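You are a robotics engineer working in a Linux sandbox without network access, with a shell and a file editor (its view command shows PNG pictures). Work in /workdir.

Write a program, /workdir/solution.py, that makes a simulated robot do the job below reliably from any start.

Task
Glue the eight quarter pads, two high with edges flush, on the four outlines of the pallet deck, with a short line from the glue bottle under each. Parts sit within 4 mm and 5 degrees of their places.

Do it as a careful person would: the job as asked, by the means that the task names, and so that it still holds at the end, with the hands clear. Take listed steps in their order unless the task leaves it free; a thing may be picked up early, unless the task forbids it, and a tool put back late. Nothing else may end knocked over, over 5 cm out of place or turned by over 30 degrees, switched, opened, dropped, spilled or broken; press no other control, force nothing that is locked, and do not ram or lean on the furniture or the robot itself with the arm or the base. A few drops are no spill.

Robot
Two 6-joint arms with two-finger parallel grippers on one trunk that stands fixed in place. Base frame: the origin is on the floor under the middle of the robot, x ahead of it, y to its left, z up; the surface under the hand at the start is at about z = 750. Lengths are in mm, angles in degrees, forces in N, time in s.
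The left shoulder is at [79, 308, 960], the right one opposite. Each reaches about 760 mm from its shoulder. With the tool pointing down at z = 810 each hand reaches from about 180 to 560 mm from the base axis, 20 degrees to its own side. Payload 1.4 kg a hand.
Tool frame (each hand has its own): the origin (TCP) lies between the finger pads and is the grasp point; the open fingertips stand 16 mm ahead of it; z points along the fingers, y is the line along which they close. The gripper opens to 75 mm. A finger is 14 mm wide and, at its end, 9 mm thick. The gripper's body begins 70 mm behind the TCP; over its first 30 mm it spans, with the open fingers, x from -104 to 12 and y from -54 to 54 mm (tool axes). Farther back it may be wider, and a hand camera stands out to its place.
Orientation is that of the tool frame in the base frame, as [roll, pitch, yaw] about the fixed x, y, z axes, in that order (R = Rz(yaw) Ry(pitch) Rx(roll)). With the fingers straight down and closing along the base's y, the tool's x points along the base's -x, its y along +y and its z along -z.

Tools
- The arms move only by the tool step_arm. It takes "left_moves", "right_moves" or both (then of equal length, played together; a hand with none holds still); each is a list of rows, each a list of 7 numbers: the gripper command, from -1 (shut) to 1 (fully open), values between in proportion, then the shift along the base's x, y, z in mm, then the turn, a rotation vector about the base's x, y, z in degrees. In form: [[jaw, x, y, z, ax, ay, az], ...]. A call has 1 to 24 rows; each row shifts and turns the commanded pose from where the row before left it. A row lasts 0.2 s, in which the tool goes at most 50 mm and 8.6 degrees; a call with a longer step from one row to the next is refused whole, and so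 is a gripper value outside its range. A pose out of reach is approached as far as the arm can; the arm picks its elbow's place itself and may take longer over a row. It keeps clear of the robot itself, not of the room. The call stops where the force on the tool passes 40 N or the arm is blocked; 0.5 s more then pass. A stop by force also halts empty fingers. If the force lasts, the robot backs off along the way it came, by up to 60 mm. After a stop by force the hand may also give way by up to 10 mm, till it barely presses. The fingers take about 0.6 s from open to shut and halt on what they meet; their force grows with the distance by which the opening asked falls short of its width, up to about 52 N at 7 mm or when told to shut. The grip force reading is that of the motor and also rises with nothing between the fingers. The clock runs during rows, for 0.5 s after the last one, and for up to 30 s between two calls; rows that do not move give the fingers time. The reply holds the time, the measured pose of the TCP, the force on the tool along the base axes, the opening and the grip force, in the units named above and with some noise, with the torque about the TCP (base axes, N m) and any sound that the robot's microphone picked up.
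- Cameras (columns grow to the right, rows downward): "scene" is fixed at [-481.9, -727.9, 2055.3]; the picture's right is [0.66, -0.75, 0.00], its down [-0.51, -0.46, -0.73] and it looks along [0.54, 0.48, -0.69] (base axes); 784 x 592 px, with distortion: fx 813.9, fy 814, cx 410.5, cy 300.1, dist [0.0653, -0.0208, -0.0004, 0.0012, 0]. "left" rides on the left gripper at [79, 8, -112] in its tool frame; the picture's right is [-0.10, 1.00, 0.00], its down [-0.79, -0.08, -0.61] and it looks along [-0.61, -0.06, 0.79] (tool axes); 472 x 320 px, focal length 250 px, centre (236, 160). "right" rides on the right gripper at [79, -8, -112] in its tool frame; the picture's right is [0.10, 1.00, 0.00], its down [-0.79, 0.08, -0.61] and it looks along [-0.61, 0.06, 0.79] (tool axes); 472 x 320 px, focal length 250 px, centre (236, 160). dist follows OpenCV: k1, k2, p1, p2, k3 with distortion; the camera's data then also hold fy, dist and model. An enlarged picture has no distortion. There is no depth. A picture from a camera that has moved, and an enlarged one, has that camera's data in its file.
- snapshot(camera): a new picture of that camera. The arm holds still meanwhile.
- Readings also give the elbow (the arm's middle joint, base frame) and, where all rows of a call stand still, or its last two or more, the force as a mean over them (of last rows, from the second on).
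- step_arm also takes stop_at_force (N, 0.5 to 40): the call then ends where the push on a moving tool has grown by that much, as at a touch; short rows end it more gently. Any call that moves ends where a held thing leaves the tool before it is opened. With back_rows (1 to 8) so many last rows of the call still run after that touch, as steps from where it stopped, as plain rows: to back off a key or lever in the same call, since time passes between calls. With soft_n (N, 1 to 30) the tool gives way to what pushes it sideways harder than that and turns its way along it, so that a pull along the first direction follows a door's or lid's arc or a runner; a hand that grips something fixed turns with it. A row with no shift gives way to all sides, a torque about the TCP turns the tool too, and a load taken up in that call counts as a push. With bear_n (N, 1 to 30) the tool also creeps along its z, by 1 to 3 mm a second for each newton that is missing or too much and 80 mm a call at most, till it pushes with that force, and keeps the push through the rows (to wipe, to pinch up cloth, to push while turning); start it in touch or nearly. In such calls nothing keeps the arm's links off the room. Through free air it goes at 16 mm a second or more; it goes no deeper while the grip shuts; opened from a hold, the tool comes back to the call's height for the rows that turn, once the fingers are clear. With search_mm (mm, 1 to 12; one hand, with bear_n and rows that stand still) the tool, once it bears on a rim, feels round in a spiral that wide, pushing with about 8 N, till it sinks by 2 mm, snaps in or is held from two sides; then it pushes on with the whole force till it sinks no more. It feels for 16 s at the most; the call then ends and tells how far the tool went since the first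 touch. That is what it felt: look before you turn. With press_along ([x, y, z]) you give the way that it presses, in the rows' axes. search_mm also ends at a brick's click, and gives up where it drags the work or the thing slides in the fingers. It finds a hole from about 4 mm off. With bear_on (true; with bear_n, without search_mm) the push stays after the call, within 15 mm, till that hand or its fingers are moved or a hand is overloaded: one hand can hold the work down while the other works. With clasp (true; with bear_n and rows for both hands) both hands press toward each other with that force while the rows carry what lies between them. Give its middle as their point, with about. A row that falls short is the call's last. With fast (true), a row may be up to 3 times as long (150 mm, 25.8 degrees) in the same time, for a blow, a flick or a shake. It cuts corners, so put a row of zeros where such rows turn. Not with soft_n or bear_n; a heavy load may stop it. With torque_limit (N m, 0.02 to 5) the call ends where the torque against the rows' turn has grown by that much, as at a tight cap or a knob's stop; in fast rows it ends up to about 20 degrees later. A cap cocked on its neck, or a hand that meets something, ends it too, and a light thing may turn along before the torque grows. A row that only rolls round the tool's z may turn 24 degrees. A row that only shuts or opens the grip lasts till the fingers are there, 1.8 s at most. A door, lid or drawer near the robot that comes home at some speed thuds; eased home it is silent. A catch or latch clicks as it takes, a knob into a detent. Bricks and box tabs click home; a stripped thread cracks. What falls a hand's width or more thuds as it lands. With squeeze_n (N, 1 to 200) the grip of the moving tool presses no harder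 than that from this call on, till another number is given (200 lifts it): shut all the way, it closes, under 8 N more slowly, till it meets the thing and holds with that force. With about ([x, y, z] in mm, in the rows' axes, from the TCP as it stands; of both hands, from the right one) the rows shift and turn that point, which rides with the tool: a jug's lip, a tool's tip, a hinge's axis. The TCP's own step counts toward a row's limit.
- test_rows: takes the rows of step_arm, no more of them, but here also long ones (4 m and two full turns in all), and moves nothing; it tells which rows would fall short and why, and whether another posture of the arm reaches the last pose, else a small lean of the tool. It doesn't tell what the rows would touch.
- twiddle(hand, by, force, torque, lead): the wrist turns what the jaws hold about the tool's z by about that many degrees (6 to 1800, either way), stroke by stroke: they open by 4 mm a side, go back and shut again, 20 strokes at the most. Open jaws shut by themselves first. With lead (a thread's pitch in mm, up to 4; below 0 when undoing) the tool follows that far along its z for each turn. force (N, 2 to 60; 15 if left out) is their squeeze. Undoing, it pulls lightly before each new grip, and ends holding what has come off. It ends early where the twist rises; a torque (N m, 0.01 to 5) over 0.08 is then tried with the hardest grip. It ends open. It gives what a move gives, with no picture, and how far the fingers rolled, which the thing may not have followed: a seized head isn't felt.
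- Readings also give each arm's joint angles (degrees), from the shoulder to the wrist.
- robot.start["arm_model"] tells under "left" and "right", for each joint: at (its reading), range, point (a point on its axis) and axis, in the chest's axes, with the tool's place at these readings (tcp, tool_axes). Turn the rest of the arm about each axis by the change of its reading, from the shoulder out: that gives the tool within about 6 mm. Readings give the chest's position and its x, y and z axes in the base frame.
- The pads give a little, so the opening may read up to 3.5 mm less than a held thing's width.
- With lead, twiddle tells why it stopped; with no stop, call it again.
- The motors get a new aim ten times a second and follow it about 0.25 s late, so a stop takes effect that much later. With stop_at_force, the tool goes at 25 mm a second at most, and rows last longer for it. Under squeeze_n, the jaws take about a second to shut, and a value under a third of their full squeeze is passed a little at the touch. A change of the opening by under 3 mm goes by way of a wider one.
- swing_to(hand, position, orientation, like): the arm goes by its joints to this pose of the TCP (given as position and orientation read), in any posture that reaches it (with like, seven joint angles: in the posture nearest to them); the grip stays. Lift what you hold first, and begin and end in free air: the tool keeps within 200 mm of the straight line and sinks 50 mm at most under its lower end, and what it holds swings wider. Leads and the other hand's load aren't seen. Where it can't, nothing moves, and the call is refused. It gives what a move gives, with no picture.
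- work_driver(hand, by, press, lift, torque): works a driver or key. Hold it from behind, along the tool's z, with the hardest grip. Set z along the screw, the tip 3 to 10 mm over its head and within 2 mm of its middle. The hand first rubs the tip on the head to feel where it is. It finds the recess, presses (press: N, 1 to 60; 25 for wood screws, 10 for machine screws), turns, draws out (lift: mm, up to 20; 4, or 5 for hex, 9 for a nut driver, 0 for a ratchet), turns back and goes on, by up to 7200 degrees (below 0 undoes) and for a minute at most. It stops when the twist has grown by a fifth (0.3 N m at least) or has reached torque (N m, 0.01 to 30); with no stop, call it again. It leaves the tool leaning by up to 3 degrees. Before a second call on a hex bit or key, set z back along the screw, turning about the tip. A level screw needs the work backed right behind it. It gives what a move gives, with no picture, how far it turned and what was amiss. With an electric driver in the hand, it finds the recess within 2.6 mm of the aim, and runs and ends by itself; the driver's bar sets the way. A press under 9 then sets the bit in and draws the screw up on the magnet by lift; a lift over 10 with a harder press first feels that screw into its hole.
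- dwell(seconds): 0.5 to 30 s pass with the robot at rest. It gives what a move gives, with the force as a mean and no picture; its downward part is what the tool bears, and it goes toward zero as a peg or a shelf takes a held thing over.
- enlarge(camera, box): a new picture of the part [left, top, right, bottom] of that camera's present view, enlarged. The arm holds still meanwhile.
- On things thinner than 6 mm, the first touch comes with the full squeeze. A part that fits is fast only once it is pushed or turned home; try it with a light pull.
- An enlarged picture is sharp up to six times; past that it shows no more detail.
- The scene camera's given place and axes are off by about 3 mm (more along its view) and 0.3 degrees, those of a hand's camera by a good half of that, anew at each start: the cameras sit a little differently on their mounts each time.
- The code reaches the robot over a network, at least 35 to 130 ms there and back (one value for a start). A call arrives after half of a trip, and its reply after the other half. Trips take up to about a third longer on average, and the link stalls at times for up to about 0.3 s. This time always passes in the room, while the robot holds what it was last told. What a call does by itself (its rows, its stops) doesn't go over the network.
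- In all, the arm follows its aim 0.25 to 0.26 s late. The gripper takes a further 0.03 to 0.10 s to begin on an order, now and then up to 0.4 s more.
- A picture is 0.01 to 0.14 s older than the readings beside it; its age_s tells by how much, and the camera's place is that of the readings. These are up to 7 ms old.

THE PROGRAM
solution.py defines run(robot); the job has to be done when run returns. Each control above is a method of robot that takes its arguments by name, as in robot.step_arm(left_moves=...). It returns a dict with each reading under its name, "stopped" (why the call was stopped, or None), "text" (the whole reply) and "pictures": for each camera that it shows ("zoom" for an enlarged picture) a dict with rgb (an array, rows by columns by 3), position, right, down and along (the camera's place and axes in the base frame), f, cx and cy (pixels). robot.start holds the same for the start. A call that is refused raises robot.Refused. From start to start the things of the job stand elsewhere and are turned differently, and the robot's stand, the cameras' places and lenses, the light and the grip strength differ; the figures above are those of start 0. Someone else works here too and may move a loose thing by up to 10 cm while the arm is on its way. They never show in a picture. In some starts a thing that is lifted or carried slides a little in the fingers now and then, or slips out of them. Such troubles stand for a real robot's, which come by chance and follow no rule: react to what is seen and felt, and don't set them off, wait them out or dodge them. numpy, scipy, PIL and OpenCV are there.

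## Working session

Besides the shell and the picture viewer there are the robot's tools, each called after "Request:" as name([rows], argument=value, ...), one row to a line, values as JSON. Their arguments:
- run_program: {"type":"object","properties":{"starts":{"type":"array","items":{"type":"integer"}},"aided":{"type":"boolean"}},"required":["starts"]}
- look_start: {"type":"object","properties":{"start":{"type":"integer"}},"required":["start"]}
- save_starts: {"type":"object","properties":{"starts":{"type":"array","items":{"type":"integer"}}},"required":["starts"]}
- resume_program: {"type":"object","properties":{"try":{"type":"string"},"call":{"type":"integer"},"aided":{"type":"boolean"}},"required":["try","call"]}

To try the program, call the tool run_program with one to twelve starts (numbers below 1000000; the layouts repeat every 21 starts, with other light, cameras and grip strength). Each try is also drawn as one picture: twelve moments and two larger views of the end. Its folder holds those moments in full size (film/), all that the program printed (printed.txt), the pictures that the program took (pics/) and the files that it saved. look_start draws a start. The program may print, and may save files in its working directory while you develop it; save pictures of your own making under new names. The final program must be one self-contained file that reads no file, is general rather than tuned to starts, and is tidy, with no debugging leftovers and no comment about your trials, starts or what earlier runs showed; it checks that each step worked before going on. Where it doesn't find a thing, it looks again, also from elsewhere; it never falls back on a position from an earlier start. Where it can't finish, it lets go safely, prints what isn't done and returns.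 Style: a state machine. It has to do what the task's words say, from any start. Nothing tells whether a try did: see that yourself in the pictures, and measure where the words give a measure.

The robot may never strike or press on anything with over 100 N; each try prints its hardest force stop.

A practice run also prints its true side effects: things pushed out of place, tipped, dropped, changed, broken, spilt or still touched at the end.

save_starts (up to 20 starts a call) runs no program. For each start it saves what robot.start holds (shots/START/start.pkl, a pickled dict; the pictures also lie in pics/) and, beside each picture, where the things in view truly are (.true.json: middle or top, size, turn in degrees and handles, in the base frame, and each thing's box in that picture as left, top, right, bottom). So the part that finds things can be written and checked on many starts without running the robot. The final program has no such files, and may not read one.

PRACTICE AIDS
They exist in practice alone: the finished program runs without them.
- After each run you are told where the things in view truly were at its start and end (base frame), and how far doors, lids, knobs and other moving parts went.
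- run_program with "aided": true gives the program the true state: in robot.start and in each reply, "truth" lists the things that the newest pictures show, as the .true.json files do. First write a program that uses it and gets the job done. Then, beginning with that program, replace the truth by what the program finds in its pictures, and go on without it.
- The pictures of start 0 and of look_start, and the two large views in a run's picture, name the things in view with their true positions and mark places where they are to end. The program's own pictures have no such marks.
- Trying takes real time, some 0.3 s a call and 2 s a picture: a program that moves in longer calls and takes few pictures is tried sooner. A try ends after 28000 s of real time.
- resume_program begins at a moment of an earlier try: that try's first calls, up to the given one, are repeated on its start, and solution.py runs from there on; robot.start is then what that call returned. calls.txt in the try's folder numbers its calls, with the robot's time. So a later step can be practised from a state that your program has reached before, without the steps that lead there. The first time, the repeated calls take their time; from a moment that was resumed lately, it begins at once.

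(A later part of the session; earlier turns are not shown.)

```bash
cd /workdir; cat src/20_vision*
```

```text
# ---------------------------------------------------------------------------------------- vision

# Points on the edges of a model, with the way along each edge, the way out, and what it looks like.
Edges = namedtuple("Edges", "points along outward respond")
Fit = namedtuple("Fit", "pose shown found information")


def camera_pose(picture):
    pose = shift(*picture["position"])
    pose[:3, :3] = np.array([picture["right"], picture["down"], picture["along"]]).T
    return pose


def shape_of(solid):
    """Points all over the box round a solid."""
    return apply(solid.pose, combinations(*[np.linspace(-1, 1, 7)] * 3).T * (solid.half + [solid.radius, solid.radius, 0]))


class View:
    """A picture, the pose of its camera, and the part of it that the robot's own hand leaves free."""

    def __init__(self, picture, camera, body, fingers):
        self.rgb = np.asarray(picture["rgb"], np.float32)
        self.camera, self.eye = camera, camera[:3, 3]
        self.focal = np.array([picture["f"], picture.get("fy", picture["f"])])
        self.centre = np.array([picture["cx"], picture["cy"]]) - 0.5
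        self.dist = picture.get("dist", np.zeros(5))
        self.frame = np.zeros(self.rgb.shape[:2], np.uint8)
        self.frame[3:-3, 3:-3] = 1
        self.beyond_body = self.without(body, self.frame)
        self.free = self.without(fingers, self.beyond_body)

    def pixels(self, points):
        local = (points - self.eye) @ self.camera[:3, :3]
        ray = np.clip(local[..., :2] / np.maximum(local[..., 2:], 1.0), -3, 3)
        u, v = ray[..., 0], ray[..., 1]
        k1, k2, p1, p2, k3 = self.dist
        r = np.minimum(u * u + v * v, 0.6)
        gain = 1 + r * (k1 + r * (k2 + r * k3))
        bent = np.stack([u * gain + 2 * p1 * u * v + p2 * (r + 2 * u * u),
                         v * gain + 2 * p2 * u * v + p1 * (r + 2 * v * v)], -1)
        return bent * self.focal + self.centre

    def without(self, shapes, mask=None):
        """The free part of the picture, less these convex shapes (each a set of points)."""
        mask = (self.free if mask is None else mask).copy()
        for shape in shapes:
            ahead = shape[(shape - self.eye) @ self.camera[:3, 2] > 0]
            if len(ahead):
                outline = cv2.convexHull(np.round(self.pixels(ahead)).astype(np.int32))
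                cv2.fillConvexPoly(mask, outline, 0)
                cv2.polylines(mask, [outline], True, 0, 5)
        return mask

    def sample(self, image, pixels):
        grid = pixels.reshape(-1, pixels.shape[-2], 2).astype(np.float32)
        return cv2.remap(image, grid, None, cv2.INTER_LINEAR).reshape(pixels.shape[:-1] + image.shape[2:])

    def shows(self, points, mask=None):
        return self.sample(self.free if mask is None else mask, self.pixels(points)) > 0

    def cardboard(self):
        """From -1 to 1 for each pixel: how much it looks like a lit cardboard top."""
        rgb = cv2.GaussianBlur(self.rgb, (0, 0), 0.8)
        amount = orange(rgb)
        tinted = amount > 0.35 * rgb[..., 0] + 5
        bright = np.percentile(amount[tinted], 92) if tinted.any() else 255.0
        return (np.clip((amount / bright - 0.35) * 5, 0, 1) * tinted * 2 - 1).astype(np.float32)


def orange(rgb):
    return rgb[..., 0] - rgb[..., 2]


# Each of the next five rates every place along colour profiles that cross an edge outwards
# (two samples a pixel); zero means "not here".

def printed_line(profiles):
    level = np.log(profiles[..., 0] + 5)
    dip = np.minimum(level[:, :-12], level[:, 12:]) - level[:, 6:-6]
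    tinted = orange(profiles) > 0.3 * profiles[..., 0] + 5
    return dip * (dip > 0.03) * tinted[:, :-12] * tinted[:, 12:]


def cardboard_edge(profiles):
    amount = orange(profiles)
    inside = amount[:, 3:-9]
    drop = inside - amount[:, 9:-3]
    sharp = (drop > 0.13 * inside + 3) & (amount[:, :-12] > 0.55 * amount.max(1, keepdims=True))
    sharp &= amount[:, :-12] > 0.3 * profiles[:, :-12, 0] + 5
    passed = np.cumsum((np.cumsum(sharp, 1) > 0) & ~sharp, 1) > 0
    return drop * (sharp & ~passed)


def cardboard_end(profiles):
    amount = orange(profiles)
    drop = amount[:, 4:-8] - amount[:, 8:-4]
    return drop * (drop > 0.12 * amount[:, 4:-8] + 2.5)


def faint_edge(profiles):
    level = np.log(profiles + 8)
    step = norm(level[:, 8:-4] - level[:, 4:-8], axis=-1)
    return np.sqrt(step) * (step > 0.05)


def label_edge(profiles):
    level = profiles.mean(-1)
    rise = level[:, 9:-3] - level[:, 3:-9]
    return rise * (rise > 0.2 * level[:, 3:-9] + 4) / (level[:, :-12] + 30)


def measure(view, pose, edges, reach):
    """For the edges found within `reach` pixels: how far off they lie, and how a twist moves them."""
    at = view.pixels(apply(pose, edges.points))
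    along = view.pixels(apply(pose, edges.points + 0.1 * edges.along)) - at
    along /= norm(along, axis=1, keepdims=True) + 1e-9
    across = along[:, ::-1] * [1, -1]
    out = view.pixels(apply(pose, edges.points + 0.1 * edges.outward)) - at
    across *= np.sign((across * out).sum(1, keepdims=True))
    steps = np.arange(-reach - 3, reach + 3.1, 0.5)
    grid = at[:, None] + steps[:, None] * across[:, None]
    profiles = sum(view.sample(view.rgb, grid + k * along[:, None]) for k in (-1.5, 0, 1.5)) / 3
    response = edges.respond(cv2.GaussianBlur(profiles, (7, 1), 1.2))
    steps = steps[6:-6]
    peak = (response * np.exp(-0.5 * (steps / reach) ** 2)).argmax(1)
    near = response * (np.abs(np.arange(len(steps)) - peak[:, None]) <= 4)
    weight = np.maximum(near - 0.5 * near.max(1, keepdims=True), 0)
    found = (weight.sum(1) > 0) & (peak > 0) & (peak < len(steps) - 1)
    offset = (weight * steps).sum(1) / (weight.sum(1) + 1e-9)
    moved = view.pixels(apply(pose @ twist(np.eye(6) * 0.01), edges.points))
    slope = ((moved - at) * across).sum(-1).T / 0.01
    return offset[found], slope[found]


def track(view, pose, model, spread, reaches=(8, 5, 3, 2.5)):
    """Fit a model to the picture. `model(pose)` lists its edges in view; `spread` is the doubt
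    about the given pose, for the shift along and the turn about its own axes."""
    prior = np.diag(1 / (np.asarray(spread, float) + 1e-4) ** 2)
    state = np.zeros(6)
    for reach in reaches:
        now = pose @ twist(state)
        groups = [edges for edges in model(now) if len(edges.points)]
        if not groups:
            return Fit(pose, 0, 0, prior)
        offset, slope = (np.concatenate(part) for part in zip(*[measure(view, now, e, reach) for e in groups]))
        step, scale = np.zeros(6), float(reach)
        for _ in range(6):
            weight = 1 / (1 + ((offset - slope @ step) / scale) ** 2) ** 2
            information = slope.T @ (slope * weight[:, None]) + prior
            step = np.linalg.solve(information, slope.T @ (offset * weight) - prior @ state)
            scale = max(0.7 * scale, reach / 3)
        state += step
    found = int((np.abs(offset - slope @ step) < 1.0).sum())
    return Fit(pose @ twist(state), sum(len(edges.points) for edges in groups), found, information)


def flat_edges(view, pose, points, normals, respond, mask):
    keep = view.shows(apply(pose, points), mask)
    return Edges(points[keep], np.cross([0, 0, 1.0], normals[keep]), normals[keep], respond)


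def outline_edges(view, frame, place, mask=None):
    """The printed outline round `place`, which is given in `frame`."""
    points, normals = rim(OUTLINE, 4.0, 3.0)
    return flat_edges(view, frame, apply(place, points), normals @ place[:3, :3].T, printed_line, mask)


def top_edges(view, frame, pad=np.eye(4), mask=None):
    """The edges of the top of a pad, whose pose is given in `frame`."""
    points, normals = rim(PAD, 4.0, 3.0)
    return flat_edges(view, frame, apply(pad @ shift(z=PAD[Z]), points), normals @ pad[:3, :3].T, cardboard_edge, mask)


def by_contrast(view, frame, edges):
    """Split the edges of a top into strong ones, over a side face in view, and those that may be faint."""
    points, along, outward, _ = edges
    towards = apply(inv(frame), [view.eye]) - points
    strong = (towards * outward).sum(1) > 0.12 * norm(towards, axis=1)
    return [Edges(points[part], along[part], outward[part], respond)
            for part, respond in ((strong, cardboard_edge), (~strong, faint_edge))]


def rectangles(view, evidence, plane, area, half, cell, least):
    """Rectangles in an area of a level plane that the evidence (an image, -1 to 1) fills, best first."""
    xs, ys = (np.arange(low - 60, high + 60, cell) for low, high in area)
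    points = apply(plane, np.stack(np.broadcast_arrays(xs, ys[:, None], 0.0), -1))
    steep = view.eye[Z] - plane[Z, 3] > 0.25 * norm(points - view.eye, axis=-1)
    plan = (view.sample(evidence, view.pixels(points)) * steep).astype(np.float32)
    size = int(norm(half[:2]) / cell) + 5
    u, v = np.meshgrid(*[np.arange(-size, size + 1) * cell] * 2)
    angles = np.arange(0, 180, 10.0)
    scores = []
    for angle in np.radians(angles):
        beyond = np.maximum(np.abs(u * np.cos(angle) + v * np.sin(angle)) - half[X],
                            np.abs(v * np.cos(angle) - u * np.sin(angle)) - half[Y])
        inside, round_it = beyond < 0, (beyond > 0.5 * cell) & (beyond < 3 * cell)
        pattern = inside / inside.sum() - 0.6 * round_it / round_it.sum()
        scores.append(cv2.filter2D(plan, -1, pattern.astype(np.float32), borderType=cv2.BORDER_CONSTANT))
    best, which = np.max(scores, 0), np.argmax(scores, 0)
    found = []
    while best.max() > least and len(found) < 14:
        row, col = np.unravel_index(best.argmax(), best.shape)
        found.append(plane @ flat(xs[col], ys[row], 0.0, angles[which[row, col]]))
        best[np.hypot(xs - xs[col], ys[:, None] - ys[row]) < 1.7 * half[Y]] = -1
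    return found


def fit_deck(view, guess):
    """The bare deck near a rough guess, by its four outlines; None if they aren't there."""
    def model(pose):
        return [outline_edges(view, pose, shift(x, y)) for x, y in OUTLINES]

    starts = [guess @ shift(x, y) for x, y in ((0, 0), (12, 0), (-12, 0), (0, 12), (0, -12))]
    fits = [track(view, start, model, (30, 30, 20, 4, 4, 6), (12, 12, 8, 5, 3, 2.5)) for start in starts]
    fit = max(fits, key=lambda fit: fit.found)
    return fit if fit.found > max(110, 0.5 * fit.shown) else None


def deck_candidates(view):
    """Large cardboard rectangles within the robot's reach, with their y axes away from it."""
    found = rectangles(view, view.cardboard() * view.free, shift(z=DECK_TOP), ((0, 750), (-750, 750)), DECK + 8, 7.0, 0.3)
    found = [pose for pose in found if norm(pose[:2, 3]) < 720][:3]
    return [pose if pose[:2, 1] @ pose[:2, 3] > 0 else pose @ turn(Z, 180.0) for pose in found]


def fit_pad(view, guess, spread=(15, 15, 2, 0.3, 0.3, 15), reaches=(8, 5, 3, 2.5), mask=None):
    """A loose pad near a guess; None unless most of its top's edges are found."""
    fit = track(view, guess, lambda pose: [top_edges(view, pose, mask=mask)], spread, reaches)
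    if fit.found < max(42, 0.7 * fit.shown):
        return None
    points, normals = rim(PAD, 10.0, 6.0)
    towards = apply(inv(fit.pose), [view.eye]) - points
    facing = (towards * normals).sum(1) > 0.2 * norm(towards, axis=1)
    top = view.sample(view.rgb, view.pixels(apply(fit.pose, points - 8 * normals + [0, 0, PAD[Z]])))[:, 0]
    sides = view.sample(view.rgb, view.pixels(apply(fit.pose, points)))[facing, 0]
    return fit if len(sides) == 0 or np.median(sides) < 0.75 * np.median(top) else None


def search(view, guess, edges, spread, rate):
    """Find a model far from a guess, by trying many poses and closing in on the best of them.
    `rate(inside, outside)` tells how much two colours look like the two sides of its edges."""
    random, spread = np.random.default_rng(0), np.asarray(spread, float)
    image = cv2.GaussianBlur(view.rgb, (0, 0), 0.7)
    best = np.zeros((1, 6))
    for scatter, gap in ((1.0, 6.0), (0.35, 4.5), (0.2, 3.0), (0.12, 2.0), (0.07, 1.5), (0.04, 1.5)):
        states = best[random.integers(len(best), size=1500)] + scatter * spread * random.normal(size=(1500, 6))
        states[:len(best)] = best
        poses = guess @ twist(states)
        at = view.pixels(apply(poses, edges.points))
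        along = view.pixels(apply(poses, edges.points + edges.along)) - at
        across = along[..., ::-1] * [gap, -gap] / (norm(along, axis=-1, keepdims=True) + 1e-9)
        across *= np.sign(((view.pixels(apply(guess, edges.points + edges.outward)) - view.pixels(apply(guess, edges.points)))
                           * across[0]).sum(-1, keepdims=True))
        scores = rate(view.sample(image, at - across), view.sample(image, at + across)).mean(1)
        order = np.argsort(0.004 * ((states / (spread + 1e-6)) ** 2).sum(1) - scores)[:40]
        best = states[order]
    return guess @ twist(best[0]), scores[order[0]]


def cardboard_rim(inside, outside):
    tinted = np.clip((orange(inside) / (inside[..., 0] + 8) - 0.25) / 0.15, 0, 1)
    return tinted * np.tanh(norm(np.log((outside + 8) / (inside + 8)), axis=-1) / 0.5)


def held_edges(view, pose):
    """The edges of a held pad: those of its top and, where its near end shows, of both liners there."""
    points, along, outward, _ = top_edges(view, pose, mask=view.beyond_body)
    if apply(inv(pose), [view.eye])[0, X] < -PAD[X]:
        points[outward[:, X] < 0, Z] -= LINER
    if apply(inv(pose), [view.eye])[0, X] < -PAD[X] - 10:
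        low = np.linspace(-PAD, PAD * [-1, 1, -1], 22)[1:-1]
        low = low[view.shows(apply(pose, low), view.frame)]
        points, along, outward = map(np.vstack, ((points, low), (along, 0 * low + [0, 1, 0]), (outward, 0 * low + [0, 0, -1])))
    return Edges(points, along, outward, cardboard_end)


def fit_held_pad(view, guess):
    """The pad between the fingers, where it should be or else slid some way."""
    pose, score = search(view, guess, held_edges(view, guess), (3.0, 1.0, 6.0, 0.4, 6.0, 0.5), cardboard_rim)
    fit = track(view, pose, lambda pose: [held_edges(view, pose)], (1.5, 0.5, 1.5, 0.3, 1.0, 0.3), (3, 2.5, 2))
    view.score = score
    return fit if score > 0.4 and fit.found >= 0.4 * fit.shown else None


def pad_has_slid(view, pose, tolerance):
    """Whether the near end of a pad's top is farther than so many pixels from where it was."""
    points, along, outward, respond = held_edges(view, pose)
    near = outward[:, X] < 0
    if near.sum() < 6 or apply(inv(pose), [view.eye])[0, X] > -PAD[X] - 10:
        return False
    offsets, _ = measure(view, pose, Edges(points[near], along[near], outward[near], respond), tolerance + 2)
    return (np.abs(offsets) < tolerance).sum() < 0.5 * near.sum()


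def glue_on(view, surface):
    """For each millimetre along a pad's place, how many across it are white."""
    x, y = np.meshgrid(np.arange(-45.0, 46), np.arange(-22.0, 23))
    colour = view.sample(view.rgb, view.pixels(apply(surface, np.stack([x, y, 0 * x + 1], -1))))
    blue = colour[..., 2] / (colour[..., 0] + 1)
    return ((blue > np.median(blue) + 0.2) & (colour[..., 2] > 1.25 * np.median(colour[..., 2]))).sum(0)


def bottle_edges(view, pose, mask=None):
    """The edges of the bottle's black band: its two ends and its two sides."""
    eye = apply(inv(pose), [view.eye])[0]
    edge_on = np.degrees(np.arccos(BOTTLE_RADIUS / max(norm(eye[:2]), BOTTLE_RADIUS)))
    angles = np.linspace(-0.75, 0.75, 13) * edge_on
    heights = np.linspace(LABEL[0] + 3, LABEL[1] - 3, 10)
    places = [(angle, z, end) for z, end in zip(LABEL, (-1, 1)) for angle in angles]
    places += [(sign * edge_on, z, 0) for sign in (-1, 1) for z in heights]
    angle, z, end = np.array(places).T
    frames = flat(0.0, 0.0, z, heading(eye) + angle) @ shift(BOTTLE_RADIUS)
    radial, around, up, points = np.moveaxis(frames[:, :3], -1, 0)
    keep = view.shows(apply(pose, points), mask)
    along, outward = np.where(end[:, None], around, up), np.where(end[:, None], end[:, None] * up, radial)
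    return [Edges(points[keep], along[keep], outward[keep], label_edge)]


def fit_bottle(view, guess, spread=(15, 15, 1.5, 0.3, 0.3, 0), reaches=(8, 5, 3, 2.5), share=0.75):
    fit = track(view, guess, lambda pose: bottle_edges(view, pose), spread, reaches)
    return fit if fit.found >= max(16, share * fit.shown) else None


def fit_held_bottle(view, guess):
    """The bottle between the fingers, where it should be or else slid some way."""
    pivot = shift(z=LABEL[1] - 20)

    def model(pose):
        return [edges._replace(points=edges.points - pivot[:3, 3]) for edges in bottle_edges(view, pose @ inv(pivot))]

    pitch_axis = inv(guess)[:3, :3] @ view.tool[:3, Y]
    fits = []
    for z, pitch in product((0, -8, -16, -24, -32, 8), (0, -12, 12)):
        start = guess @ pivot @ twist([0, 0, z, *pitch * pitch_axis])
        fits.append(track(view, start, model, (4, 2, 4, 1.5, 5, 0), (12, 8, 5, 3, 2.5)))
        if fits[0].found >= max(22, 0.92 * fits[0].shown):
            break
    fit = max(fits, key=lambda fit: fit.found - 0.6 * fit.shown)
    return fit._replace(pose=fit.pose @ inv(pivot)) if fit.found >= max(16, 0.75 * fit.shown) else None


def find_bottle(view, deck):
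    """The bottle, upright in its holder, anywhere on the bench; None if the picture doesn't show it."""
    x, y = combinations(*[np.arange(*span, 4.0) for span in BENCH])
    tips = apply(deck, np.c_[x, y, 0 * x + HOLDER_FLOOR - DECK_TOP])
    caps = (tips + [0, 0, BOTTLE_LENGTH]).reshape(len(np.unique(x)), -1, 3)
    colour = view.sample(view.rgb, view.pixels(caps)).reshape(-1, 3)
    tips = tips[view.shows(caps).ravel() & (colour.min(1) > 0.7 * colour.max(1)) & (colour.min(1) > 110)]
    if not len(tips):
        return None
    frames = flat(*tips.T, heading(view.eye - tips))

    def level(heights):
        z, angle = combinations(heights, np.radians([-50, -17, 17, 50]))
        points = apply(frames, np.c_[BOTTLE_RADIUS * np.cos(angle), BOTTLE_RADIUS * np.sin(angle), z])
        return np.percentile(view.sample(view.rgb, view.pixels(points)).mean(-1), 40, axis=1)

    band = np.maximum(level([LABEL[0] + 5, LABEL[0] + 9]), level([LABEL[1] - 5, LABEL[1] - 9]))
    score = np.minimum(level([LABEL[0] - 6]), level([LABEL[1] + 6])) / (band + 15)
    for _ in range(3):
        tip = tips[score.argmax()]
        fit = fit_bottle(view, shift(*tip)) if score.max() > 1.3 else None
        if fit and fit.shown > 35:
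            return fit
        score[norm(tips - tip, axis=1) < 25] = 0
    return None


def find_pads(view, deck, hidden=()):
    """The pads that lie flat on the bench, as far as the picture shows them beside the hidden shapes."""
    mask = view.without(hidden)
    evidence = view.cardboard() * view.without([shape_of(Solid(deck, DECK + [10, 12, -7]))], mask)
    found = []
    for top in rectangles(view, evidence, levelled(deck, TABLE + 2 * PAD[Z]), BENCH, PAD, 4.0, 0.65):
        fit = fit_pad(view, raised(top, -PAD[Z]), mask=mask)
        if fit and all(apart(fit.pose, other) > 45 for other in found):
            found.append(fit.pose)
    return found
```

```bash
cd /workdir; cat src/30_arm*
```

```text
# ------------------------------------------------------------------------------------------ arms

OPEN = 75.0
Load = namedtuple("Load", "balls weight middle")     # in the tool frame
Sighting = namedtuple("Sighting", "arm reading rising deck doubt")   # the deck in the camera's frame


class Arm:
    """One arm. The poses given to it and by it are true ones, as far as it is calibrated."""

    # Its errors: the joints' zeros, their sag and their play, the camera's mount, the arm's stand.
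    USUAL = np.r_[[0] * 6, 0, 0.04, 0, 0.1, 0.2, 0, 0.12, [0.05] * 5, [0] * 12]
    DOUBT = np.r_[1.0, 1.0, 1.0, 2.5, 1.5, 2.5, 0.01, 0.04, 0.04, 0.3, 0.3, 0.01, [0.05] * 6,
                  [2.0] * 3, [0.2] * 3, 4.0, 4.0, 2.0, 0.6, 0.6, 0.01]

    def __init__(self, robot, hand):
        self.robot, self.hand = robot, hand
        self.side = 1 if hand == "left" else -1
        self.motors = self.chain = Chain(self.side)
        self.errors = self.USUAL.copy()
        self.reply = robot.start
        self.aim = self.read_pose()
        self.mount = inv(self.aim) @ camera_pose(robot.start["pictures"][hand])
        self.lead = np.zeros(6)              # what the joints' aims need beyond their friction
        self.rising = np.zeros(6, int)       # the way each joint went last
        self.jaw = OPEN
        self.load = None
        self.rest = self.motors.stand @ turn(Z, 60.0 * self.side) @ shift(250.0, 0.0, 60.0) @ pointing(20.0)

    # -- readings

    def read_pose(self):
        pose = shift(*self.reply[f"{self.hand}_position"])
        pose[:3, :3] = Rotation.from_euler("xyz", self.reply[f"{self.hand}_orientation"], degrees=True).as_matrix()
        return pose

    def deviation(self, reading, rising, errors):
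        """What to add to the motors' readings to get the true joint angles."""
        return errors[:6] + errors[6:12] * self.motors.weight_moments(reading) - errors[12:18] * (2 * rising - 1)

    def tool_and_camera(self, reading, rising, errors):
        tool = Chain(self.side, errors[24:]).forward(reading + self.deviation(reading, rising, errors))
        return tool, tool @ self.mount @ twist(errors[18:24])

    @property
    def q(self):
        reading = self.motors.inverse(self.read_pose())
        return reading + self.deviation(reading, self.rising, self.errors)

    @property
    def pose(self):
        return self.chain.forward(self.q)

    @property
    def limits(self):
        return JOINT_RANGE + self.errors[:6]

    @property
    def opening(self):
        return self.reply[f"{self.hand}_gripper_width"]

    def look(self):
        picture = self.robot.snapshot(camera=self.hand)["pictures"][self.hand]
        reading = self.motors.inverse(camera_pose(picture) @ inv(self.mount))
        tool, camera = self.tool_and_camera(reading, self.rising, self.errors)
        body = shape_of(block(np.eye(4), (-104, 12), (-54, 54), (-100, -70)))
        fingers = [apply(tool, finger(sign, self.opening)) for sign in (-1, 1)]
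        view = View(picture, camera, [apply(tool, body), shape_of(SHELF)], fingers)
        view.reading, view.tool = reading, tool
        return view

    def effort(self, poses, opening, solids, load=None):
        """A cost for each pose that grows near the joints' limits and the solids; inf where it can't be."""
        q = self.chain.inverse(poses)
        margin = np.minimum(q - self.limits[0], self.limits[1] - q).min(-1)
        cost = np.full(margin.shape, np.inf)
        within = margin > 3
        if within.any():
            room = self.chain.clearance(q[within], opening, solids, load)
            strain = 30 * np.exp(-margin[within] / 7) + 40 * np.exp((JOINT_RANGE[0, 2] - q[within, 2]) / 12)
            cost[within] = np.where(room > 0, 25 * np.exp(-np.abs(room) / 5) + strain, np.inf)
        return cost

    # -- motion

    def send(self, steps, **options):
        """Play the steps; long ones are split into rows."""
        rows = []
        for step in steps:
            parts = int(max(norm(step[:3]) / 49, norm(step[3:]) / 8.4)) + 1
            rows += [[2 * self.jaw / OPEN - 1, *(step / parts).tolist()]] * parts
        while rows:
            try:
                self.reply = self.robot.step_arm(**{f"{self.hand}_moves": rows[:24]}, **options)
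            except self.robot.Refused as refusal:
                raise Trouble(f"a move was refused: {refusal}") from None
            if self.reply["stopped"]:
                self.aim = self.read_pose()
                raise Trouble(f"the {self.hand} arm was stopped: {self.reply['stopped']}")
            short = re.search(r"out of reach.*?row (\d+).*?short by ([\d.]+) mm and ([\d.]+)", self.reply["text"])
            played = int(short[1]) if short else 24      # a row that falls short is a call's last
            for row in rows[:played]:
                turned = twist([0, 0, 0, *row[4:]]) @ self.aim
                turned[:3, 3] = self.aim[:3, 3] + row[1:4]
                self.aim = turned
            if short and (float(short[2]) > 12 or float(short[3]) > 8):
                raise Trouble(f"a pose is out of the {self.hand} arm's reach")
            rows = rows[played:]

    def aim_at(self, angles):
        """Take the motors' aims through these joint angles, and give the arm time to get there."""
        poses = np.concatenate([self.aim[None], self.motors.forward(np.clip(angles, *JOINT_RANGE))])
        self.send(np.vstack([step_between(poses[:-1], poses[1:]), np.zeros((1, 6))]))

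    def paced(self, path, speed):
        """Joint angles along a path, one set for each row: `speed` mm a row, eased at both ends."""
        poses = self.chain.forward(path)
        steps = step_between(poses[:-1], poses[1:])
        turns = np.maximum(norm(steps[:, 3:], axis=1), np.abs(np.diff(path, axis=0)).max(1))
        cost = np.maximum(norm(steps[:, :3], axis=1) / speed, turns / min(7.5, speed / 4))
        gone = np.r_[0, np.cumsum(cost + 1e-9)]
        rows = np.arange(int(gone[-1]) + (3 if gone[-1] > 1 else 2))
        shares = np.cumsum(np.minimum(1, np.minimum((rows + 1) / 1.8, (len(rows) - rows) / 2.8)))
        return np.stack([np.interp(shares / shares[-1] * gone[-1], gone, joint) for joint in path.T], -1)

    def follow(self, path, speed, push=None, at=(0, 0, 0)):
        """Go along a path of joint angles, with the aims led ahead by what friction and load take.
        `push` is the force to exert at the point `at` of the tool frame, where the move touches."""
        rows, last = self.paced(path, speed), self.q
        rising = []
        for q in rows:
            moves = np.abs(q - last) > 0.03
            self.rising = np.where(moves, q > last, self.rising)
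            last = np.where(moves, q, last)
            rising.append(self.rising)
        rising = np.array(rising)
        aims = rows - self.deviation(rows - self.errors[:6], rising, self.errors) + (2 * rising - 1) * JOINT_FRICTION
        if self.load:
            aims += self.chain.give(rows, (0, 0, self.load.weight), self.load.middle)
        if push is not None:
            aims += self.chain.give(rows, push, at)
        self.aim_at(aims + self.lead)
        if push is None:
            self.lead = np.clip(self.lead + 0.7 * np.clip(rows[-1] - self.q, -0.8, 0.8), -1.6, 1.6)

    def line(self, *goals, speed=20.0, **contact):
        """Move the tool straight to one pose after the other."""
        shares = np.linspace(0, 1, 16)[:, None]
        poses = [a @ twist(shares * untwist(inv(a) @ b)) for a, b in zip((self.pose, *goals), goals)]
        self.follow(np.clip(self.chain.inverse(np.concatenate(poses)), *self.limits), speed, **contact)

    def settle(self, goal, within):
        """Make up for what the last move fell short of its goal."""
        for _ in range(3):
            if norm(step_between(self.pose, goal)[:3]) > within:
                self.line(goal, speed=8.0)

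    def above(self, goal, height):
        """The pose from which the shoulder alone lowers the tool to the goal."""
        q = self.chain.inverse(goal)
        q[1] -= np.degrees(height / (norm(goal[:2, 3] - self.chain.stand[:2, 3]) - 20))
        return self.chain.forward(q)

    def touch_down(self, goal, force):
        """From just above: trim the wrist, then lower by the shoulder alone. A joint that is to
        stand still has its aim put in the middle of its friction, so that it doesn't creep."""
        joints, needs = np.eye(6)[[1, 3, 4, 5]], [X, Y, Z, 5]
        slack = (2 * self.rising - 1) * JOINT_FRICTION

        def nudge(turns, share, steps=1):
            nonlocal slack
            taken_up = np.where(turns * slack > 0, slack, share * np.sign(turns) * JOINT_FRICTION)
            start = self.motors.inverse(self.aim) + taken_up - slack
            self.aim_at(start + np.linspace(1 / steps, 1, steps)[:, None] * turns)
            self.rising, slack = np.where(turns, turns > 0, self.rising), taken_up

        nudge(np.zeros(6), 0.0)
        for attempt in range(9):
            effects = step_between(self.pose[None], self.chain.forward(self.q + 0.01 * joints))[:, needs] / 0.01
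            turns = np.linalg.solve(effects.T, step_between(self.pose, goal)[needs])
            if norm(turns[1:] @ effects[1:]) < 0.5 + 0.08 * attempt or attempt == 8:
                break
            turns[np.abs(turns) < [0, 0.08, 0.12, 0.45]] = 0
            nudge(0.75 * turns[1:] @ joints[1:] + min(turns[0] - 0.6, 0.0) * joints[0], 0.7)
        press = self.chain.give(self.q[None], (0, 0, -force), (0, 0, 0))[0, 1]
        nudge((turns[0] + press + 0.2) * joints[0], 1.0, 5)

    def travel(self, goal, solids, speed=45.0):
        """Go to a pose by the lowest way that clears the solids."""
        start, end = self.q, np.clip(self.chain.inverse(goal), *self.limits)
        u = np.linspace(0, 1, 61)
        across = self.chain.forward(start + np.clip((u[:, None] - 0.12) / 0.76, 0, 1) * (end - start))
        arch = np.clip(np.minimum(u, 1 - u) / 0.22, 0, 1)
        least_lack, way = np.inf, None
        for height in (0, 25, 50, 80, 120, 170, 230):
            path = np.clip(self.chain.inverse(raised(across, height * arch)), *self.limits)
            room = self.chain.clearance(path, max(self.jaw, self.opening), solids, self.load and self.load.balls)
            lack = (np.minimum(14, np.minimum(room[0] + 80 * u, room[-1] + 80 * (1 - u)) - 1) - room).max()
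            if lack < least_lack - 1:
                least_lack, way = lack, path
            if lack <= 0:
                break
        if least_lack > 12:
            raise Trouble(f"no free way for the {self.hand} arm")
        self.follow(way, speed)
        if np.abs(self.q - way[-1]).max() > 2.5:
            self.line(goal)

    def grip(self, opening, squeeze=25.0):
        self.jaw = opening
        self.send(np.zeros((2, 6)), squeeze_n=squeeze)

    def wait(self, seconds):
        self.reply = self.robot.dwell(seconds=float(np.clip(seconds, 0.5, 30)))


def calibrate(arms, sightings, deck):
    """Fit the arms' errors and the deck's pose to sightings of the deck; returns that pose."""
    arms = [arm for arm in arms if any(sighting.arm is arm for sighting in sightings)]
    floor = np.diag([0.5, 0.5, 0.4, 0.08, 0.08, 0.08]) ** 2

    def unpack(x):
        return deck @ flat(x[0], x[1], 0.0, x[2]), x[3:].reshape(len(arms), -1)

    def residuals(x):
        pose, scores = unpack(x)
        parts = [x[3:]]
        for arm, score in zip(arms, scores):
            readings, rising, seen, doubt = map(np.array, zip(*[s[1:] for s in sightings if s.arm is arm]))
            _, cameras = arm.tool_and_camera(readings, rising, Arm.USUAL + score * Arm.DOUBT)
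            error = untwist(inv(cameras @ seen) @ pose)
            error = np.linalg.solve(np.linalg.cholesky(doubt + floor), error[..., None]).ravel()
            parts.append(error / (1 + (error / 6) ** 2) ** 0.25)
        return np.concatenate(parts)

    start = np.r_[0, 0, 0, np.ravel([(arm.errors - Arm.USUAL) / Arm.DOUBT for arm in arms])]
    deck, scores = unpack(least_squares(residuals, start, ftol=1e-4).x)
    for arm, score in zip(arms, scores):
        arm.errors = Arm.USUAL + score * Arm.DOUBT
        arm.chain = Chain(arm.side, arm.errors[24:])
    return deck
```

```bash
cd /workdir; cat src/40_plan*
```

```text
# ------------------------------------------------------------------------------- the bench, plans

PICK_HOVER, LAY_HOVER, BOTTLE_HOVER, GLUE_HOVER = 55.0, 45.0, 75.0, 22.0
BOTTLE_STANDOFF = 60.0
CAREFUL = 24.0           # a cost up to which a pick is a sure thing
BOTTLE_GRIP = 110.0      # the height of the grip above the bottle's tip
LINE = 56.0              # the length of a line of glue
HOOK_DEPTH = 14.0        # how far below its top a fingertip hooks a pad
DRAG = 0.5               # the share of a pressing fingertip's way that a pad follows
ENDS = turn(Z, np.array([0.0, 180.0]))     # a pad can be taken from either end

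# Ways to hold a pad: the tool's poses in the pad's frame, a cost for each, and the opening to use.
Grips = namedtuple("Grips", "poses costs opening")


def laying_grips():
    """Square grips near the pad's middle, with which it can be laid exactly."""
    tilt, back = combinations((0, -10, -20, 10, 20, 28, 35), (0, -20, 12, 24))
    costs = 0.3 * np.abs(tilt) + 0.012 * tilt ** 2 + 0.015 * back ** 2 + 20 * (back < 0)
    return Grips(shift(-back, 0.0, 6.0) @ pointing(tilt), costs, 68.0)


def fetching_grips():
    """Grips that only bring a pad nearer. For more reach they may be slanted, askew or at its very end."""
    tilt, back, roll, yaw = combinations((-20, 0, 15, 28, 36, 42, 47, 51), (-20, 0, 12, 24, 34, 42), (0, -9, 9, -15, 15), (0, -16, 16))
    poses = turn(Z, yaw) @ turn(X, roll) @ pointing(tilt)
    lowest = apply(poses, np.vstack([finger(sign, 70.0)[:4] for sign in (-1, 1)]))[..., Z].min(1)
    z = 5 - PAD[Z] - lowest - np.abs(roll) / 4 + 0.8 * np.maximum(tilt - 42, 0) * (roll == 0)
    y = (8 * poses[:, X, Z] * poses[:, X, Y] + (2.5 - z) * poses[:, Z, Y]) / poses[:, Y, Y]
    poses = shift(-back, y, z) @ poses
    bite = PAD[X] - np.abs(apply(poses, [(0, -28, 9), (0, 28, 9)])[..., X]).max(1)
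    costs = 0.1 * np.abs(tilt) + 0.02 * np.maximum(tilt - 35, 0) ** 2 + 0.6 * np.abs(roll) + np.abs(yaw)
    keep = (bite > 10) & (roll * yaw >= 0) & ((yaw == 0) | (tilt > 20))
    return Grips(poses[keep], (costs + 40 * np.exp(-bite / 10))[keep], OPEN)


LAYING, FETCHING = laying_grips(), fetching_grips()

PAD_BALLS = np.array([(x, y, 0, 15) for x in (-38, -13, 13, 38) for y in (-14, 14)], float)
BOTTLE_BALLS = np.array([(0, 0, 9, 9), (0, 0, 24, 16), *[(0, 0, z, 23) for z in (45, 65, 85, 105, 125)]], float)


@dataclass(eq=False)
class Loose:
    """A pad on the bench."""
    pose: np.ndarray
    seen_from: float     # the distance at which its pose was measured
    hits: int = 1
    tried: tuple = ()    # the tool's poses in the attempts on it that failed

    def reluctance(self, tools):
        """A cost for doing again what has failed."""
        cost = 10.0 * len(self.tried)
        for tool in self.tried:
            cost = cost + 25 * np.exp(-norm(tools[..., :3, :] * [90, 90, 90, 1] - tool[:3] * [90, 90, 90, 1], axis=(-2, -1)) / 35)
        return cost


@dataclass(eq=False)
class Spot:
    """An outline and what stands on it; poses are in the deck's frame."""
    place: np.ndarray
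    pads: list
    glued_at: float = -np.inf
    drawn_at: float = None
    strokes: int = 0
    white: float = 0.0   # the area of glue seen on it

    def surface(self, layer=None):
        return raised(self.place, 2 * PAD[Z] * (len(self.pads) if layer is None else layer))


# A pad's move: `grip` is the tool in the pad's frame; it goes to `spot`, or else to `goal` on the bench.
Move = namedtuple("Move", "cost arm pad start grip goal spot")
Pull = namedtuple("Pull", "cost arm pad start end force way length")
Gluing = namedtuple("Gluing", "cost arm grip take strokes")      # strokes: spot, start, end


def overlap(pad, other):
    return distance(apply(pad, [(-24, 0, 0), (0, 0, 0), (24, 0, 0)]), [Solid(other, PAD)]).min() < 12


def nearer_end(pad, like):
    """A pad's pose, taken from the end that makes it most like another."""
    return pad @ ENDS[int(pad[:3, X] @ like[:3, X] < 0)]


def ground(top):
    return block(np.eye(4), (-1000, 1500), (-1500, 1500), (0, top))


def held(balls, pose, weight, middle):
    return Load(np.c_[apply(pose, balls[:, :3]), balls[:, 3]], weight, apply(pose, [middle])[0])


def grip_efforts(arm, pads, grips, hover, solids):
    """The effort for each pad pose, end and grip, at the pad and above it."""
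    tools = pads[..., None, None, :, :] @ ENDS[:, None] @ grips.poses
    cost = arm.effort(tools, grips.opening, solids)
    fine = np.isfinite(cost)
    cost[fine] = np.maximum(cost[fine], arm.effort(raised(tools[fine], hover), grips.opening, solids))
    return cost


def some(grips, which):
    return Grips(grips.poses[which], grips.costs[which], grips.opening)


def fingertip_strokes(pad, way, arm):
    """Tool poses from which the shut fingers can draw a pad along `way`, hooked behind one of its
    sides or else pressing on its top; for each, how far it can take the pad and how askew it acts."""
    lean, tilt, spin = combinations((0, -12, 12, -26, 26), (0, 20, 33, 42, 49, 55, 60, 65), (0, -70, 70, -88, 88, -105, 105))
    turned = turn(Z, heading(pad[:3, 3] - arm.chain.stand[:3, 3]) + lean) @ pointing(tilt) @ turn(Z, spin)
    sections = np.vstack([finger(sign, 0.0).reshape(5, 4, 3)[:3] for sign in (-1, 1)]).reshape(2, 3, 4, 3)
    points = apply(turned, np.linspace(sections[:, :-1], sections[:, 1:], 9).reshape(-1, 3))
    lowest, every = points[np.arange(len(points)), points[..., Z].argmin(1)], np.arange(len(points))
    local = way @ pad[:3, :3]
    sides = [*[(x, y * PAD[Y], 0, y) for x in (-38, -18, 0, 18, 38) for y in (-1, 1)], (-PAD[X], 0, -1, 0), (PAD[X], 0, 1, 0)]
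    for x, y, *normal in [*sides, *product((-34, -12, 12, 34), (-15, 0, 15), [0], [0])]:
        contact, outward = apply(pad, [(x, y, PAD[Z])])[0], pad[:3, :2] @ normal
        if outward @ way < -0.6:
            below = points[..., Z] < lowest[:, None, Z] + HOOK_DEPTH + 2
            places = contact + 5 * outward - points[every, np.where(below, points @ outward, np.inf).argmin(1)]
            places[:, Z] = contact[Z] - HOOK_DEPTH - lowest[:, Z]
            askew = 0.15 * abs(x * local[Y] - y * local[X]) + 25 * (1 + outward @ way)
            yield shift(*places.T) @ turned, np.inf, askew + 0.08 * tilt
        elif not outward.any():
            ahead = ((PAD[:2] - [x, y] * np.sign(local[:2])) / (np.abs(local[:2]) + 1e-6)).min()
            yield shift(*(contact - lowest).T) @ turned, (ahead - 20) / (1 / DRAG - 1), 12 + 0.08 * tilt


class Bench:
    """What is known of the things, and the plans that follow from it."""

    def __init__(self, deck, arms):
        self.deck, self.arms = deck, arms
        self.frame = levelled(deck, TABLE)
        self.spots = [Spot(shift(x, y), []) for x, y in OUTLINES]
        self.loose = []
        self.bottle = None
        self.card_end = 55.0
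        self.daring = CAREFUL     # the most that a pick may cost

    # -- what stands in the way

    def surroundings(self):
        """The robot's shelf and what lines the work top: racks left, stock right, the card behind."""
        far = [x for x, y, _ in apply(inv(self.frame), [pad.pose[:3, 3] for pad in self.sure_pads()] or np.zeros((0, 3)))
               if x > -50 and y > 250]
        self.card_end = min([self.card_end, *[x - 90 for x in far]])
        return [SHELF,
                block(self.frame, (-1000, -435), (-130, 150), (0, 110)),
                block(self.frame, (-1000, -450), (105, 200), (0, 138)),
                block(self.frame, (485, 1200), (-60, 700), (0, 180)),
                block(self.frame @ shift(y=266.0) @ turn(X, -20.0), (-1000, self.card_end), (0, 200), (0, 290))]

    def jig(self):
        return Solid(raised(self.deck, -15.0), np.array([160.0, 114.0, 13.0]))

    def stacks(self, layers=0, but=None):
        heights = [(spot, max(len(spot.pads), layers)) for spot in self.spots if spot is not but]
        return [Solid(raised(self.deck @ spot.place, n * PAD[Z]), PAD * [1, 1, n]) for spot, n in heights if n]

    def holder(self, with_bottle=True):
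        if self.bottle is None:
            return []
        solids = [column(self.bottle, 30, TABLE, HOLDER_RIM), Solid(levelled(self.bottle, TABLE), np.array([0, 0, 8.0]), 46)]
        return solids + [column(self.bottle, BOTTLE_RADIUS, TABLE, HOLDER_FLOOR + BOTTLE_LENGTH)] * with_bottle

    def solids(self, but=None, layers=0, with_bottle=True):
        return (self.surroundings() + self.holder(with_bottle) + self.stacks(layers, but)
                + [Solid(pad.pose, PAD) for pad in self.loose if pad is not but])

    def airways(self, with_bottle=True):
        """The solids for a journey, which keeps above the loose pads wherever they may lie."""
        top = HOLDER_FLOOR + BOTTLE_LENGTH if self.bottle is None else TABLE + 2 * PAD[Z] + 5
        return self.surroundings() + self.holder(with_bottle) + self.stacks() + [ground(top)]

    # -- where the pads are

    def note(self, view, hidden=()):
        """Bring the loose pads up to date with a picture."""
        hidden = [*hidden, *[shape_of(solid) for solid in self.stacks() + self.holder()[2:]]]
        fresh = [pose for pose in find_pads(view, self.deck, hidden) if self.on_top(pose, 0.0)]
        mask, cardboard = view.without(hidden), view.cardboard()
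        for pad in list(self.loose):
            span = norm(pad.pose[:3, 3] - view.eye) ** 2 / (view.eye[Z] - TABLE)
            match = [k for k, pose in enumerate(fresh) if overlap(pose, pad.pose)]
            top = apply(pad.pose, np.c_[combinations((-38, 0, 38), (-16, 16)).T, [PAD[Z]] * 6])
            if match:
                pose = fresh.pop(match[0])
                pad.hits += 1
                if span < pad.seen_from or span < 500:
                    pad.pose, pad.seen_from = pose, span
            elif span < 900 and view.shows(top, mask).all() and view.sample(cardboard, view.pixels(top)).mean() < 0:
                self.loose.remove(pad)
        self.loose += [Loose(pose, norm(pose[:3, 3] - view.eye) ** 2 / (view.eye[Z] - TABLE)) for pose in fresh]

    def sight(self, view, spot, deck, hidden=()):
        """The deck near a guess, as a picture shows it round a spot: by its edges, its outlines and
        the pads laid so far. None if the picture is at odds with that."""
        def model(frame):
            groups = by_contrast(view, frame, flat_edges(view, frame, apply(local, points), normals, None, masks[0]))
            for other in self.spots:
                groups.append(outline_edges(view, frame, local @ other.place, masks[0]))
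                if other.pads:
                    edges = top_edges(view, frame, local @ other.pads[-1], masks[len(other.pads)])
                    groups.append(by_contrast(view, frame, edges)[0])
            return groups

        local, (points, normals) = inv(spot.place), rim(DECK, 5.0, 5.0)
        masks = [self.clear_above(view, layer, hidden) for layer in range(3)]
        fit = track(view, deck @ spot.place, model, (2.0, 2.0, 1.2, 0.25, 0.25, 0.4), (8, 5, 3, 2, 2))
        return fit.pose @ local if fit.found >= 0.5 * fit.shown - 5 else None

    def clear_above(self, view, layer, hidden=()):
        """The part of a picture in which nothing stands before so many layers of pads."""
        taller = [Solid(self.deck @ pad, PAD + 0.5) for spot in self.spots for pad in spot.pads[layer:]]
        return view.without([*hidden, *map(shape_of, taller + self.holder()[2:])])

    def on_top(self, poses, margin):
        local = (inv(self.deck) @ poses)[..., :2, 3]
        low, high = np.array(BENCH).T
        return ((local > low + margin) & (local < high - margin)).all(-1)

    def sure_pads(self):
        return [pad for pad in self.loose if pad.hits > 1 or pad.seen_from < 350]

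    def openings(self):
        """The places still to be filled, as spot and layer, the lower layer first."""
        return [(spot, layer) for layer in (0, 1) for spot in self.spots if len(spot.pads) <= layer]

    # -- plans for the pads

    def lay_costs(self, spot, layer):
        """For each arm, end and laying grip."""
        pad = raised(self.deck @ spot.surface(layer), PAD[Z])
        solids = self.solids(but=spot, layers=layer + 1)
        return np.array([grip_efforts(arm, pad, LAYING, LAY_HOVER, solids) for arm in self.arms]) + LAYING.costs

    def pick_efforts(self, poses, but, layers, grips):
        """For each arm, pose of the pad, end and grip."""
        solids = self.solids(but=but, layers=layers) + [self.jig()]
        return np.array([grip_efforts(arm, poses, grips, PICK_HOVER, solids) for arm in self.arms])

    def pick_costs(self, pad, layers, grips, extra=0.0):
        """For each arm, end and grip; inf where that is more than is dared."""
        costs = self.pick_efforts(pad.pose, pad, layers, grips) + extra
        costs += pad.reluctance(pad.pose @ ENDS[:, None] @ grips.poses) - 10 * len(pad.tried)
        return np.where(costs < self.daring, costs + 10 * len(pad.tried), np.inf)

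    def matches(self):
        """The best moves that take pads straight to the places still to be filled: one list entry
        for each opening, None where no pad is handy."""
        openings, pads = self.openings(), self.sure_pads()
        picks = {layer: [self.pick_costs(pad, layer + 1, LAYING) for pad in pads] for layer in {layer for _, layer in openings}}
        table = []
        for spot, layer in openings:
            lay = self.lay_costs(spot, layer)
            table.append([])
            for pad, pick in zip(pads, picks[layer]):
                total = pick.min(1) + lay.min(1)
                a, g = np.unravel_index(total.argmin(), total.shape)
                goal = raised(spot.surface(layer), PAD[Z]) @ ENDS[lay[a, :, g].argmin()]
                start = pad.pose @ ENDS[pick[a, :, g].argmin()]
                table[-1].append(Move(total[a, g], self.arms[a], pad, start, LAYING.poses[g], goal, spot))
        costs = [[min(move.cost, 2e4 / (1 + layer)) for move in row] for row, (_, layer) in zip(table, openings)]
        moves = [None] * len(openings)
        for row, col in zip(*linear_sum_assignment(np.reshape(costs, (len(openings), len(pads))))):
            if np.isfinite(table[row][col].cost):
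                moves[row] = table[row][col]
        return moves

    def free_places(self, but=None):
        """Poses on the bench with room for a pad and for the fingers round it."""
        x, y, yaw = combinations(*[np.arange(low + 25, high, 25.0) for low, high in BENCH], (0, 45, 90, 135))
        places = self.deck @ flat(x, y, TABLE + PAD[Z] - DECK_TOP, yaw)
        edge = apply(places, rim(PAD, 25.0)[0] - [0, 0, 10])
        free = distance(edge, self.solids(but=but) + [self.jig()]).min(1) > 24
        return places[free & (apply(inv(self.deck), edge)[..., Y].min(1) > BENCH[Y][0])]

    def fetch(self, pad, spot, layer):
        """The best move of a pad to a place on the bench from which it can be laid on the spot."""
        picks = self.pick_costs(pad, 0, FETCHING, FETCHING.costs)
        if not np.isfinite(picks.min()):
            return None
        places, lays = self.free_places(pad), self.lay_costs(spot, layer).min(1)
        best = np.unique(np.argsort(lays)[:, :3])
        onward = self.pick_efforts(places, pad, layer + 1, some(LAYING, best)).min(2)
        onward = np.where(onward < 0.6 * CAREFUL, onward + lays[:, None, best], np.inf).min((0, 2))
        places, onward = places[np.isfinite(onward)], onward[np.isfinite(onward)]
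        moves, solids = [], self.solids(but=pad) + [self.jig()]
        for arm, pick in zip(self.arms, picks):
            for g in np.argsort(pick.min(0))[:5]:
                if np.isfinite(pick[:, g].min()) and len(places):
                    total = grip_efforts(arm, places, some(FETCHING, [g]), PICK_HOVER, solids)[..., 0]
                    total += (3 * pick[:, g].min() + onward + 0.02 * apart(places, pad.pose))[:, None]
                    k, end = np.unravel_index(total.argmin(), total.shape)
                    start = pad.pose @ ENDS[pick[:, g].argmin()]
                    moves.append(Move(total[k, end], arm, pad, start, FETCHING.poses[g], places[k] @ ENDS[end], None))
        return cheapest(moves)

    def awkwardness(self, poses, pad):
        """How hard a pad would be to fetch in each of these poses."""
        costs = self.pick_efforts(poses, pad, 0, FETCHING) + FETCHING.costs
        return np.minimum(costs.min((0, 2, 3)), 100.0)

    def pull(self, pad):
        """The best stroke that draws a pad along, on a straight way to where it is easier to fetch."""
        solids = self.solids(but=pad) + [self.jig()]
        ways, lengths = turn(Z, np.arange(0, 360, 20.0))[:, :3, X], np.array([0, 15, 30, 50, 70, 95, 125, 160.0])
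        poses = shift(*np.moveaxis(lengths[:, None, None] * ways, -1, 0)) @ pad.pose
        gaps = distance(apply(poses, rim(PAD, 15.0)[0] - [0, 0, 10]), solids).min(-1)
        free = np.logical_and.accumulate((gaps >= np.minimum(12, gaps[0] - 1)) & self.on_top(poses, 25.0))
        free &= np.any([apart(poses, arm.chain.stand) < apart(pad.pose, arm.chain.stand) - 1 for arm in self.arms], 0)
        gains = np.zeros(free.shape)
        gains[free] = self.awkwardness(pad.pose[None], pad) + 10 * len(pad.tried) - self.awkwardness(poses[free], pad)
        gains -= 0.1 * lengths[:, None]
        pulls = []
        for n in np.argsort(-gains.max(0)):
            if gains[:, n].max() > 5 and len({tuple(pull.way) for pull in pulls}) < 3:
                pulls += self.strokes(pad, ways[n], lengths[gains[:, n].argmax()], gains[:, n].max(), solids)
        return cheapest(pulls)

    def strokes(self, pad, way, length, gain, solids):
        """The strokes that take a pad so far along a way, or a part of it."""
        pulls, solids = [], solids + [ground(TABLE - 4)]
        for arm in self.arms:
            for starts, most, askew in fingertip_strokes(pad.pose, way, arm):
                efforts = arm.effort(starts, 0.0, solids + [Solid(pad.pose, PAD - 9)])
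                fine = np.flatnonzero(np.isfinite(efforts))
                starts, efforts, askew = starts[fine], efforts[fine], askew[fine]
                efforts = np.maximum(efforts, arm.effort(raised(starts, 30.0), 0.0, solids))
                for part in np.unique(np.minimum([18, 40, 65, 90], min(length, most))) if len(fine) and most > 8 else ():
                    ends = shift(*way * (part + 10 if np.isinf(most) else part / DRAG)) @ starts
                    efforts = np.maximum(efforts, arm.effort(ends, 0.0, solids))
                    cost = efforts + askew + pad.reluctance(starts) - gain - 15 * part / length
                    k = cost.argmin()
                    if np.isfinite(cost[k]):
                        pulls.append(Pull(cost[k], arm, pad, starts[k], ends[k], 2.0 * np.isfinite(most), way, part))
        return pulls

    def next_task(self, wet):
        """What to do next, given the spots with wet glue: a Move, a Pull, a Gluing or nothing."""
        for self.daring in (CAREFUL, np.inf):
            moves = dict(zip(self.openings(), self.matches()))
            next_up = {spot: move for (spot, layer), move in moves.items() if layer == len(spot.pads)}
            ready = [next_up[spot] for spot in wet if next_up.get(spot)]
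            if ready:
                return ready[0]
            due = {spot: move for spot, move in next_up.items() if not spot.pads} or next_up
            task = self.preparation(due, [move.pad for move in moves.values() if move])
            task = task or self.gluing([spot for spot, move in due.items() if move])
            if task:
                return task
        return None

    def preparation(self, due, promised):
        """A move or a pull that makes a pad handy for one of the due spots (spot: move) that lack one."""
        lacking = [spot for spot, move in due.items() if not move and np.isfinite(self.lay_costs(spot, len(spot.pads)).min())]
        idle = [pad for pad in self.sure_pads() if pad not in promised and len(pad.tried) < 6]
        for spot in lacking:
            move = cheapest([self.fetch(pad, spot, len(spot.pads)) for pad in idle])
            if move:
                return move
        far = [pad for pad in idle if not np.isfinite(self.pick_costs(pad, 0, FETCHING, FETCHING.costs).min())]
        return cheapest([self.pull(pad) for pad in far]) if lacking else None

    def putting_aside(self, arm, grip):
        """The best place on the bench for the pad that an arm holds."""
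        places = self.free_places()
        cost = grip_efforts(arm, places, Grips(grip[None], None, OPEN), PICK_HOVER, self.solids() + [self.jig()])[..., 0]
        cost += 0.05 * apart(places, arm.pose)[:, None]
        k, end = np.unravel_index(cost.argmin(), cost.shape)
        return cheapest([Move(cost[k, end], arm, None, None, grip, places[k] @ ENDS[end], None)])

    # -- plans for the glue

    def gluing(self, spots):
        """The best way to take the bottle and draw a line on as many of these spots as one grip allows."""
        if self.bottle is None or not spots:
            return None
        headings = turn(Z, np.arange(0, 360, 10.0))
        solids = self.solids(with_bottle=False)
        plans = []
        for arm, tilt in product(self.arms, (30, 40, 50, 60)):
            grip = shift(z=BOTTLE_GRIP) @ pointing(tilt)

            def best_heading(tips, standoffs=0.0):
                tools = tips[:, None] @ headings @ grip @ shift(z=standoffs)
                twisted = np.abs(arm.chain.inverse(tools[0])[:, 4:] - [90, 0]) @ [0.3, 0.1]
                cost = arm.effort(tools, OPEN, solids).max(0) + twisted
                return cost.min(), headings[cost.argmin()]

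            tip = shift(*self.bottle[:3, 3])
            cost, facing = best_heading(raised(tip, np.array([0, BOTTLE_HOVER, 0])), [[0], [0], [-BOTTLE_STANDOFF]])
            strokes = []
            for spot in spots:
                lane = (0, 10, -10)[spot.strokes % 3]
                ends = self.deck @ spot.surface() @ shift(np.array([-LINE, LINE]) / 2, lane)
                ends = shift(*ends[np.argsort(-apart(ends, arm.chain.stand)), :3, 3].T)
                effort, way = best_heading(np.concatenate([ends, raised(ends, GLUE_HOVER)]))
                cost += min(effort, 1000)
                if np.isfinite(effort):
                    strokes.append((spot, *(ends @ way)))
            if strokes:
                plans.append(Gluing(cost + 0.5 * abs(tilt - 42), arm, grip, tip @ facing, strokes))
        return cheapest(plans)

    # -- places to look from

    def viewpoints(self, arm, target, spans, tilts=(-15, 0, 15, 30)):
        """Tool poses that put a point in the free part of the picture, their joint angles and effort."""
        bearing, tilt, span = combinations(np.arange(0, 360, 15), tilts, spans)
        poses = flat(*target[:3, 3], bearing) @ pointing(tilt) @ shift(0.42 * span - 79, 0.0, 112 - 0.91 * span)
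        cost = arm.effort(raised(poses, -15.0), OPEN, self.airways()) + arm.effort(poses, OPEN, self.airways())
        sight = np.linspace(target[:3, 3] + [0, 0, 35], apply(poses, [(79, 0, -112)])[:, 0], 12)
        keep = (cost < 40) & (distance(sight, [SHELF] + self.holder()[2:]).min(0) > 10)
        return poses[keep], arm.chain.inverse(poses[keep]), (cost + 0.1 * span + 0.3 * np.abs(tilt))[keep]


def cheapest(plans):
    return min((plan for plan in plans if plan and np.isfinite(plan.cost)), key=lambda plan: plan.cost, default=None)
```

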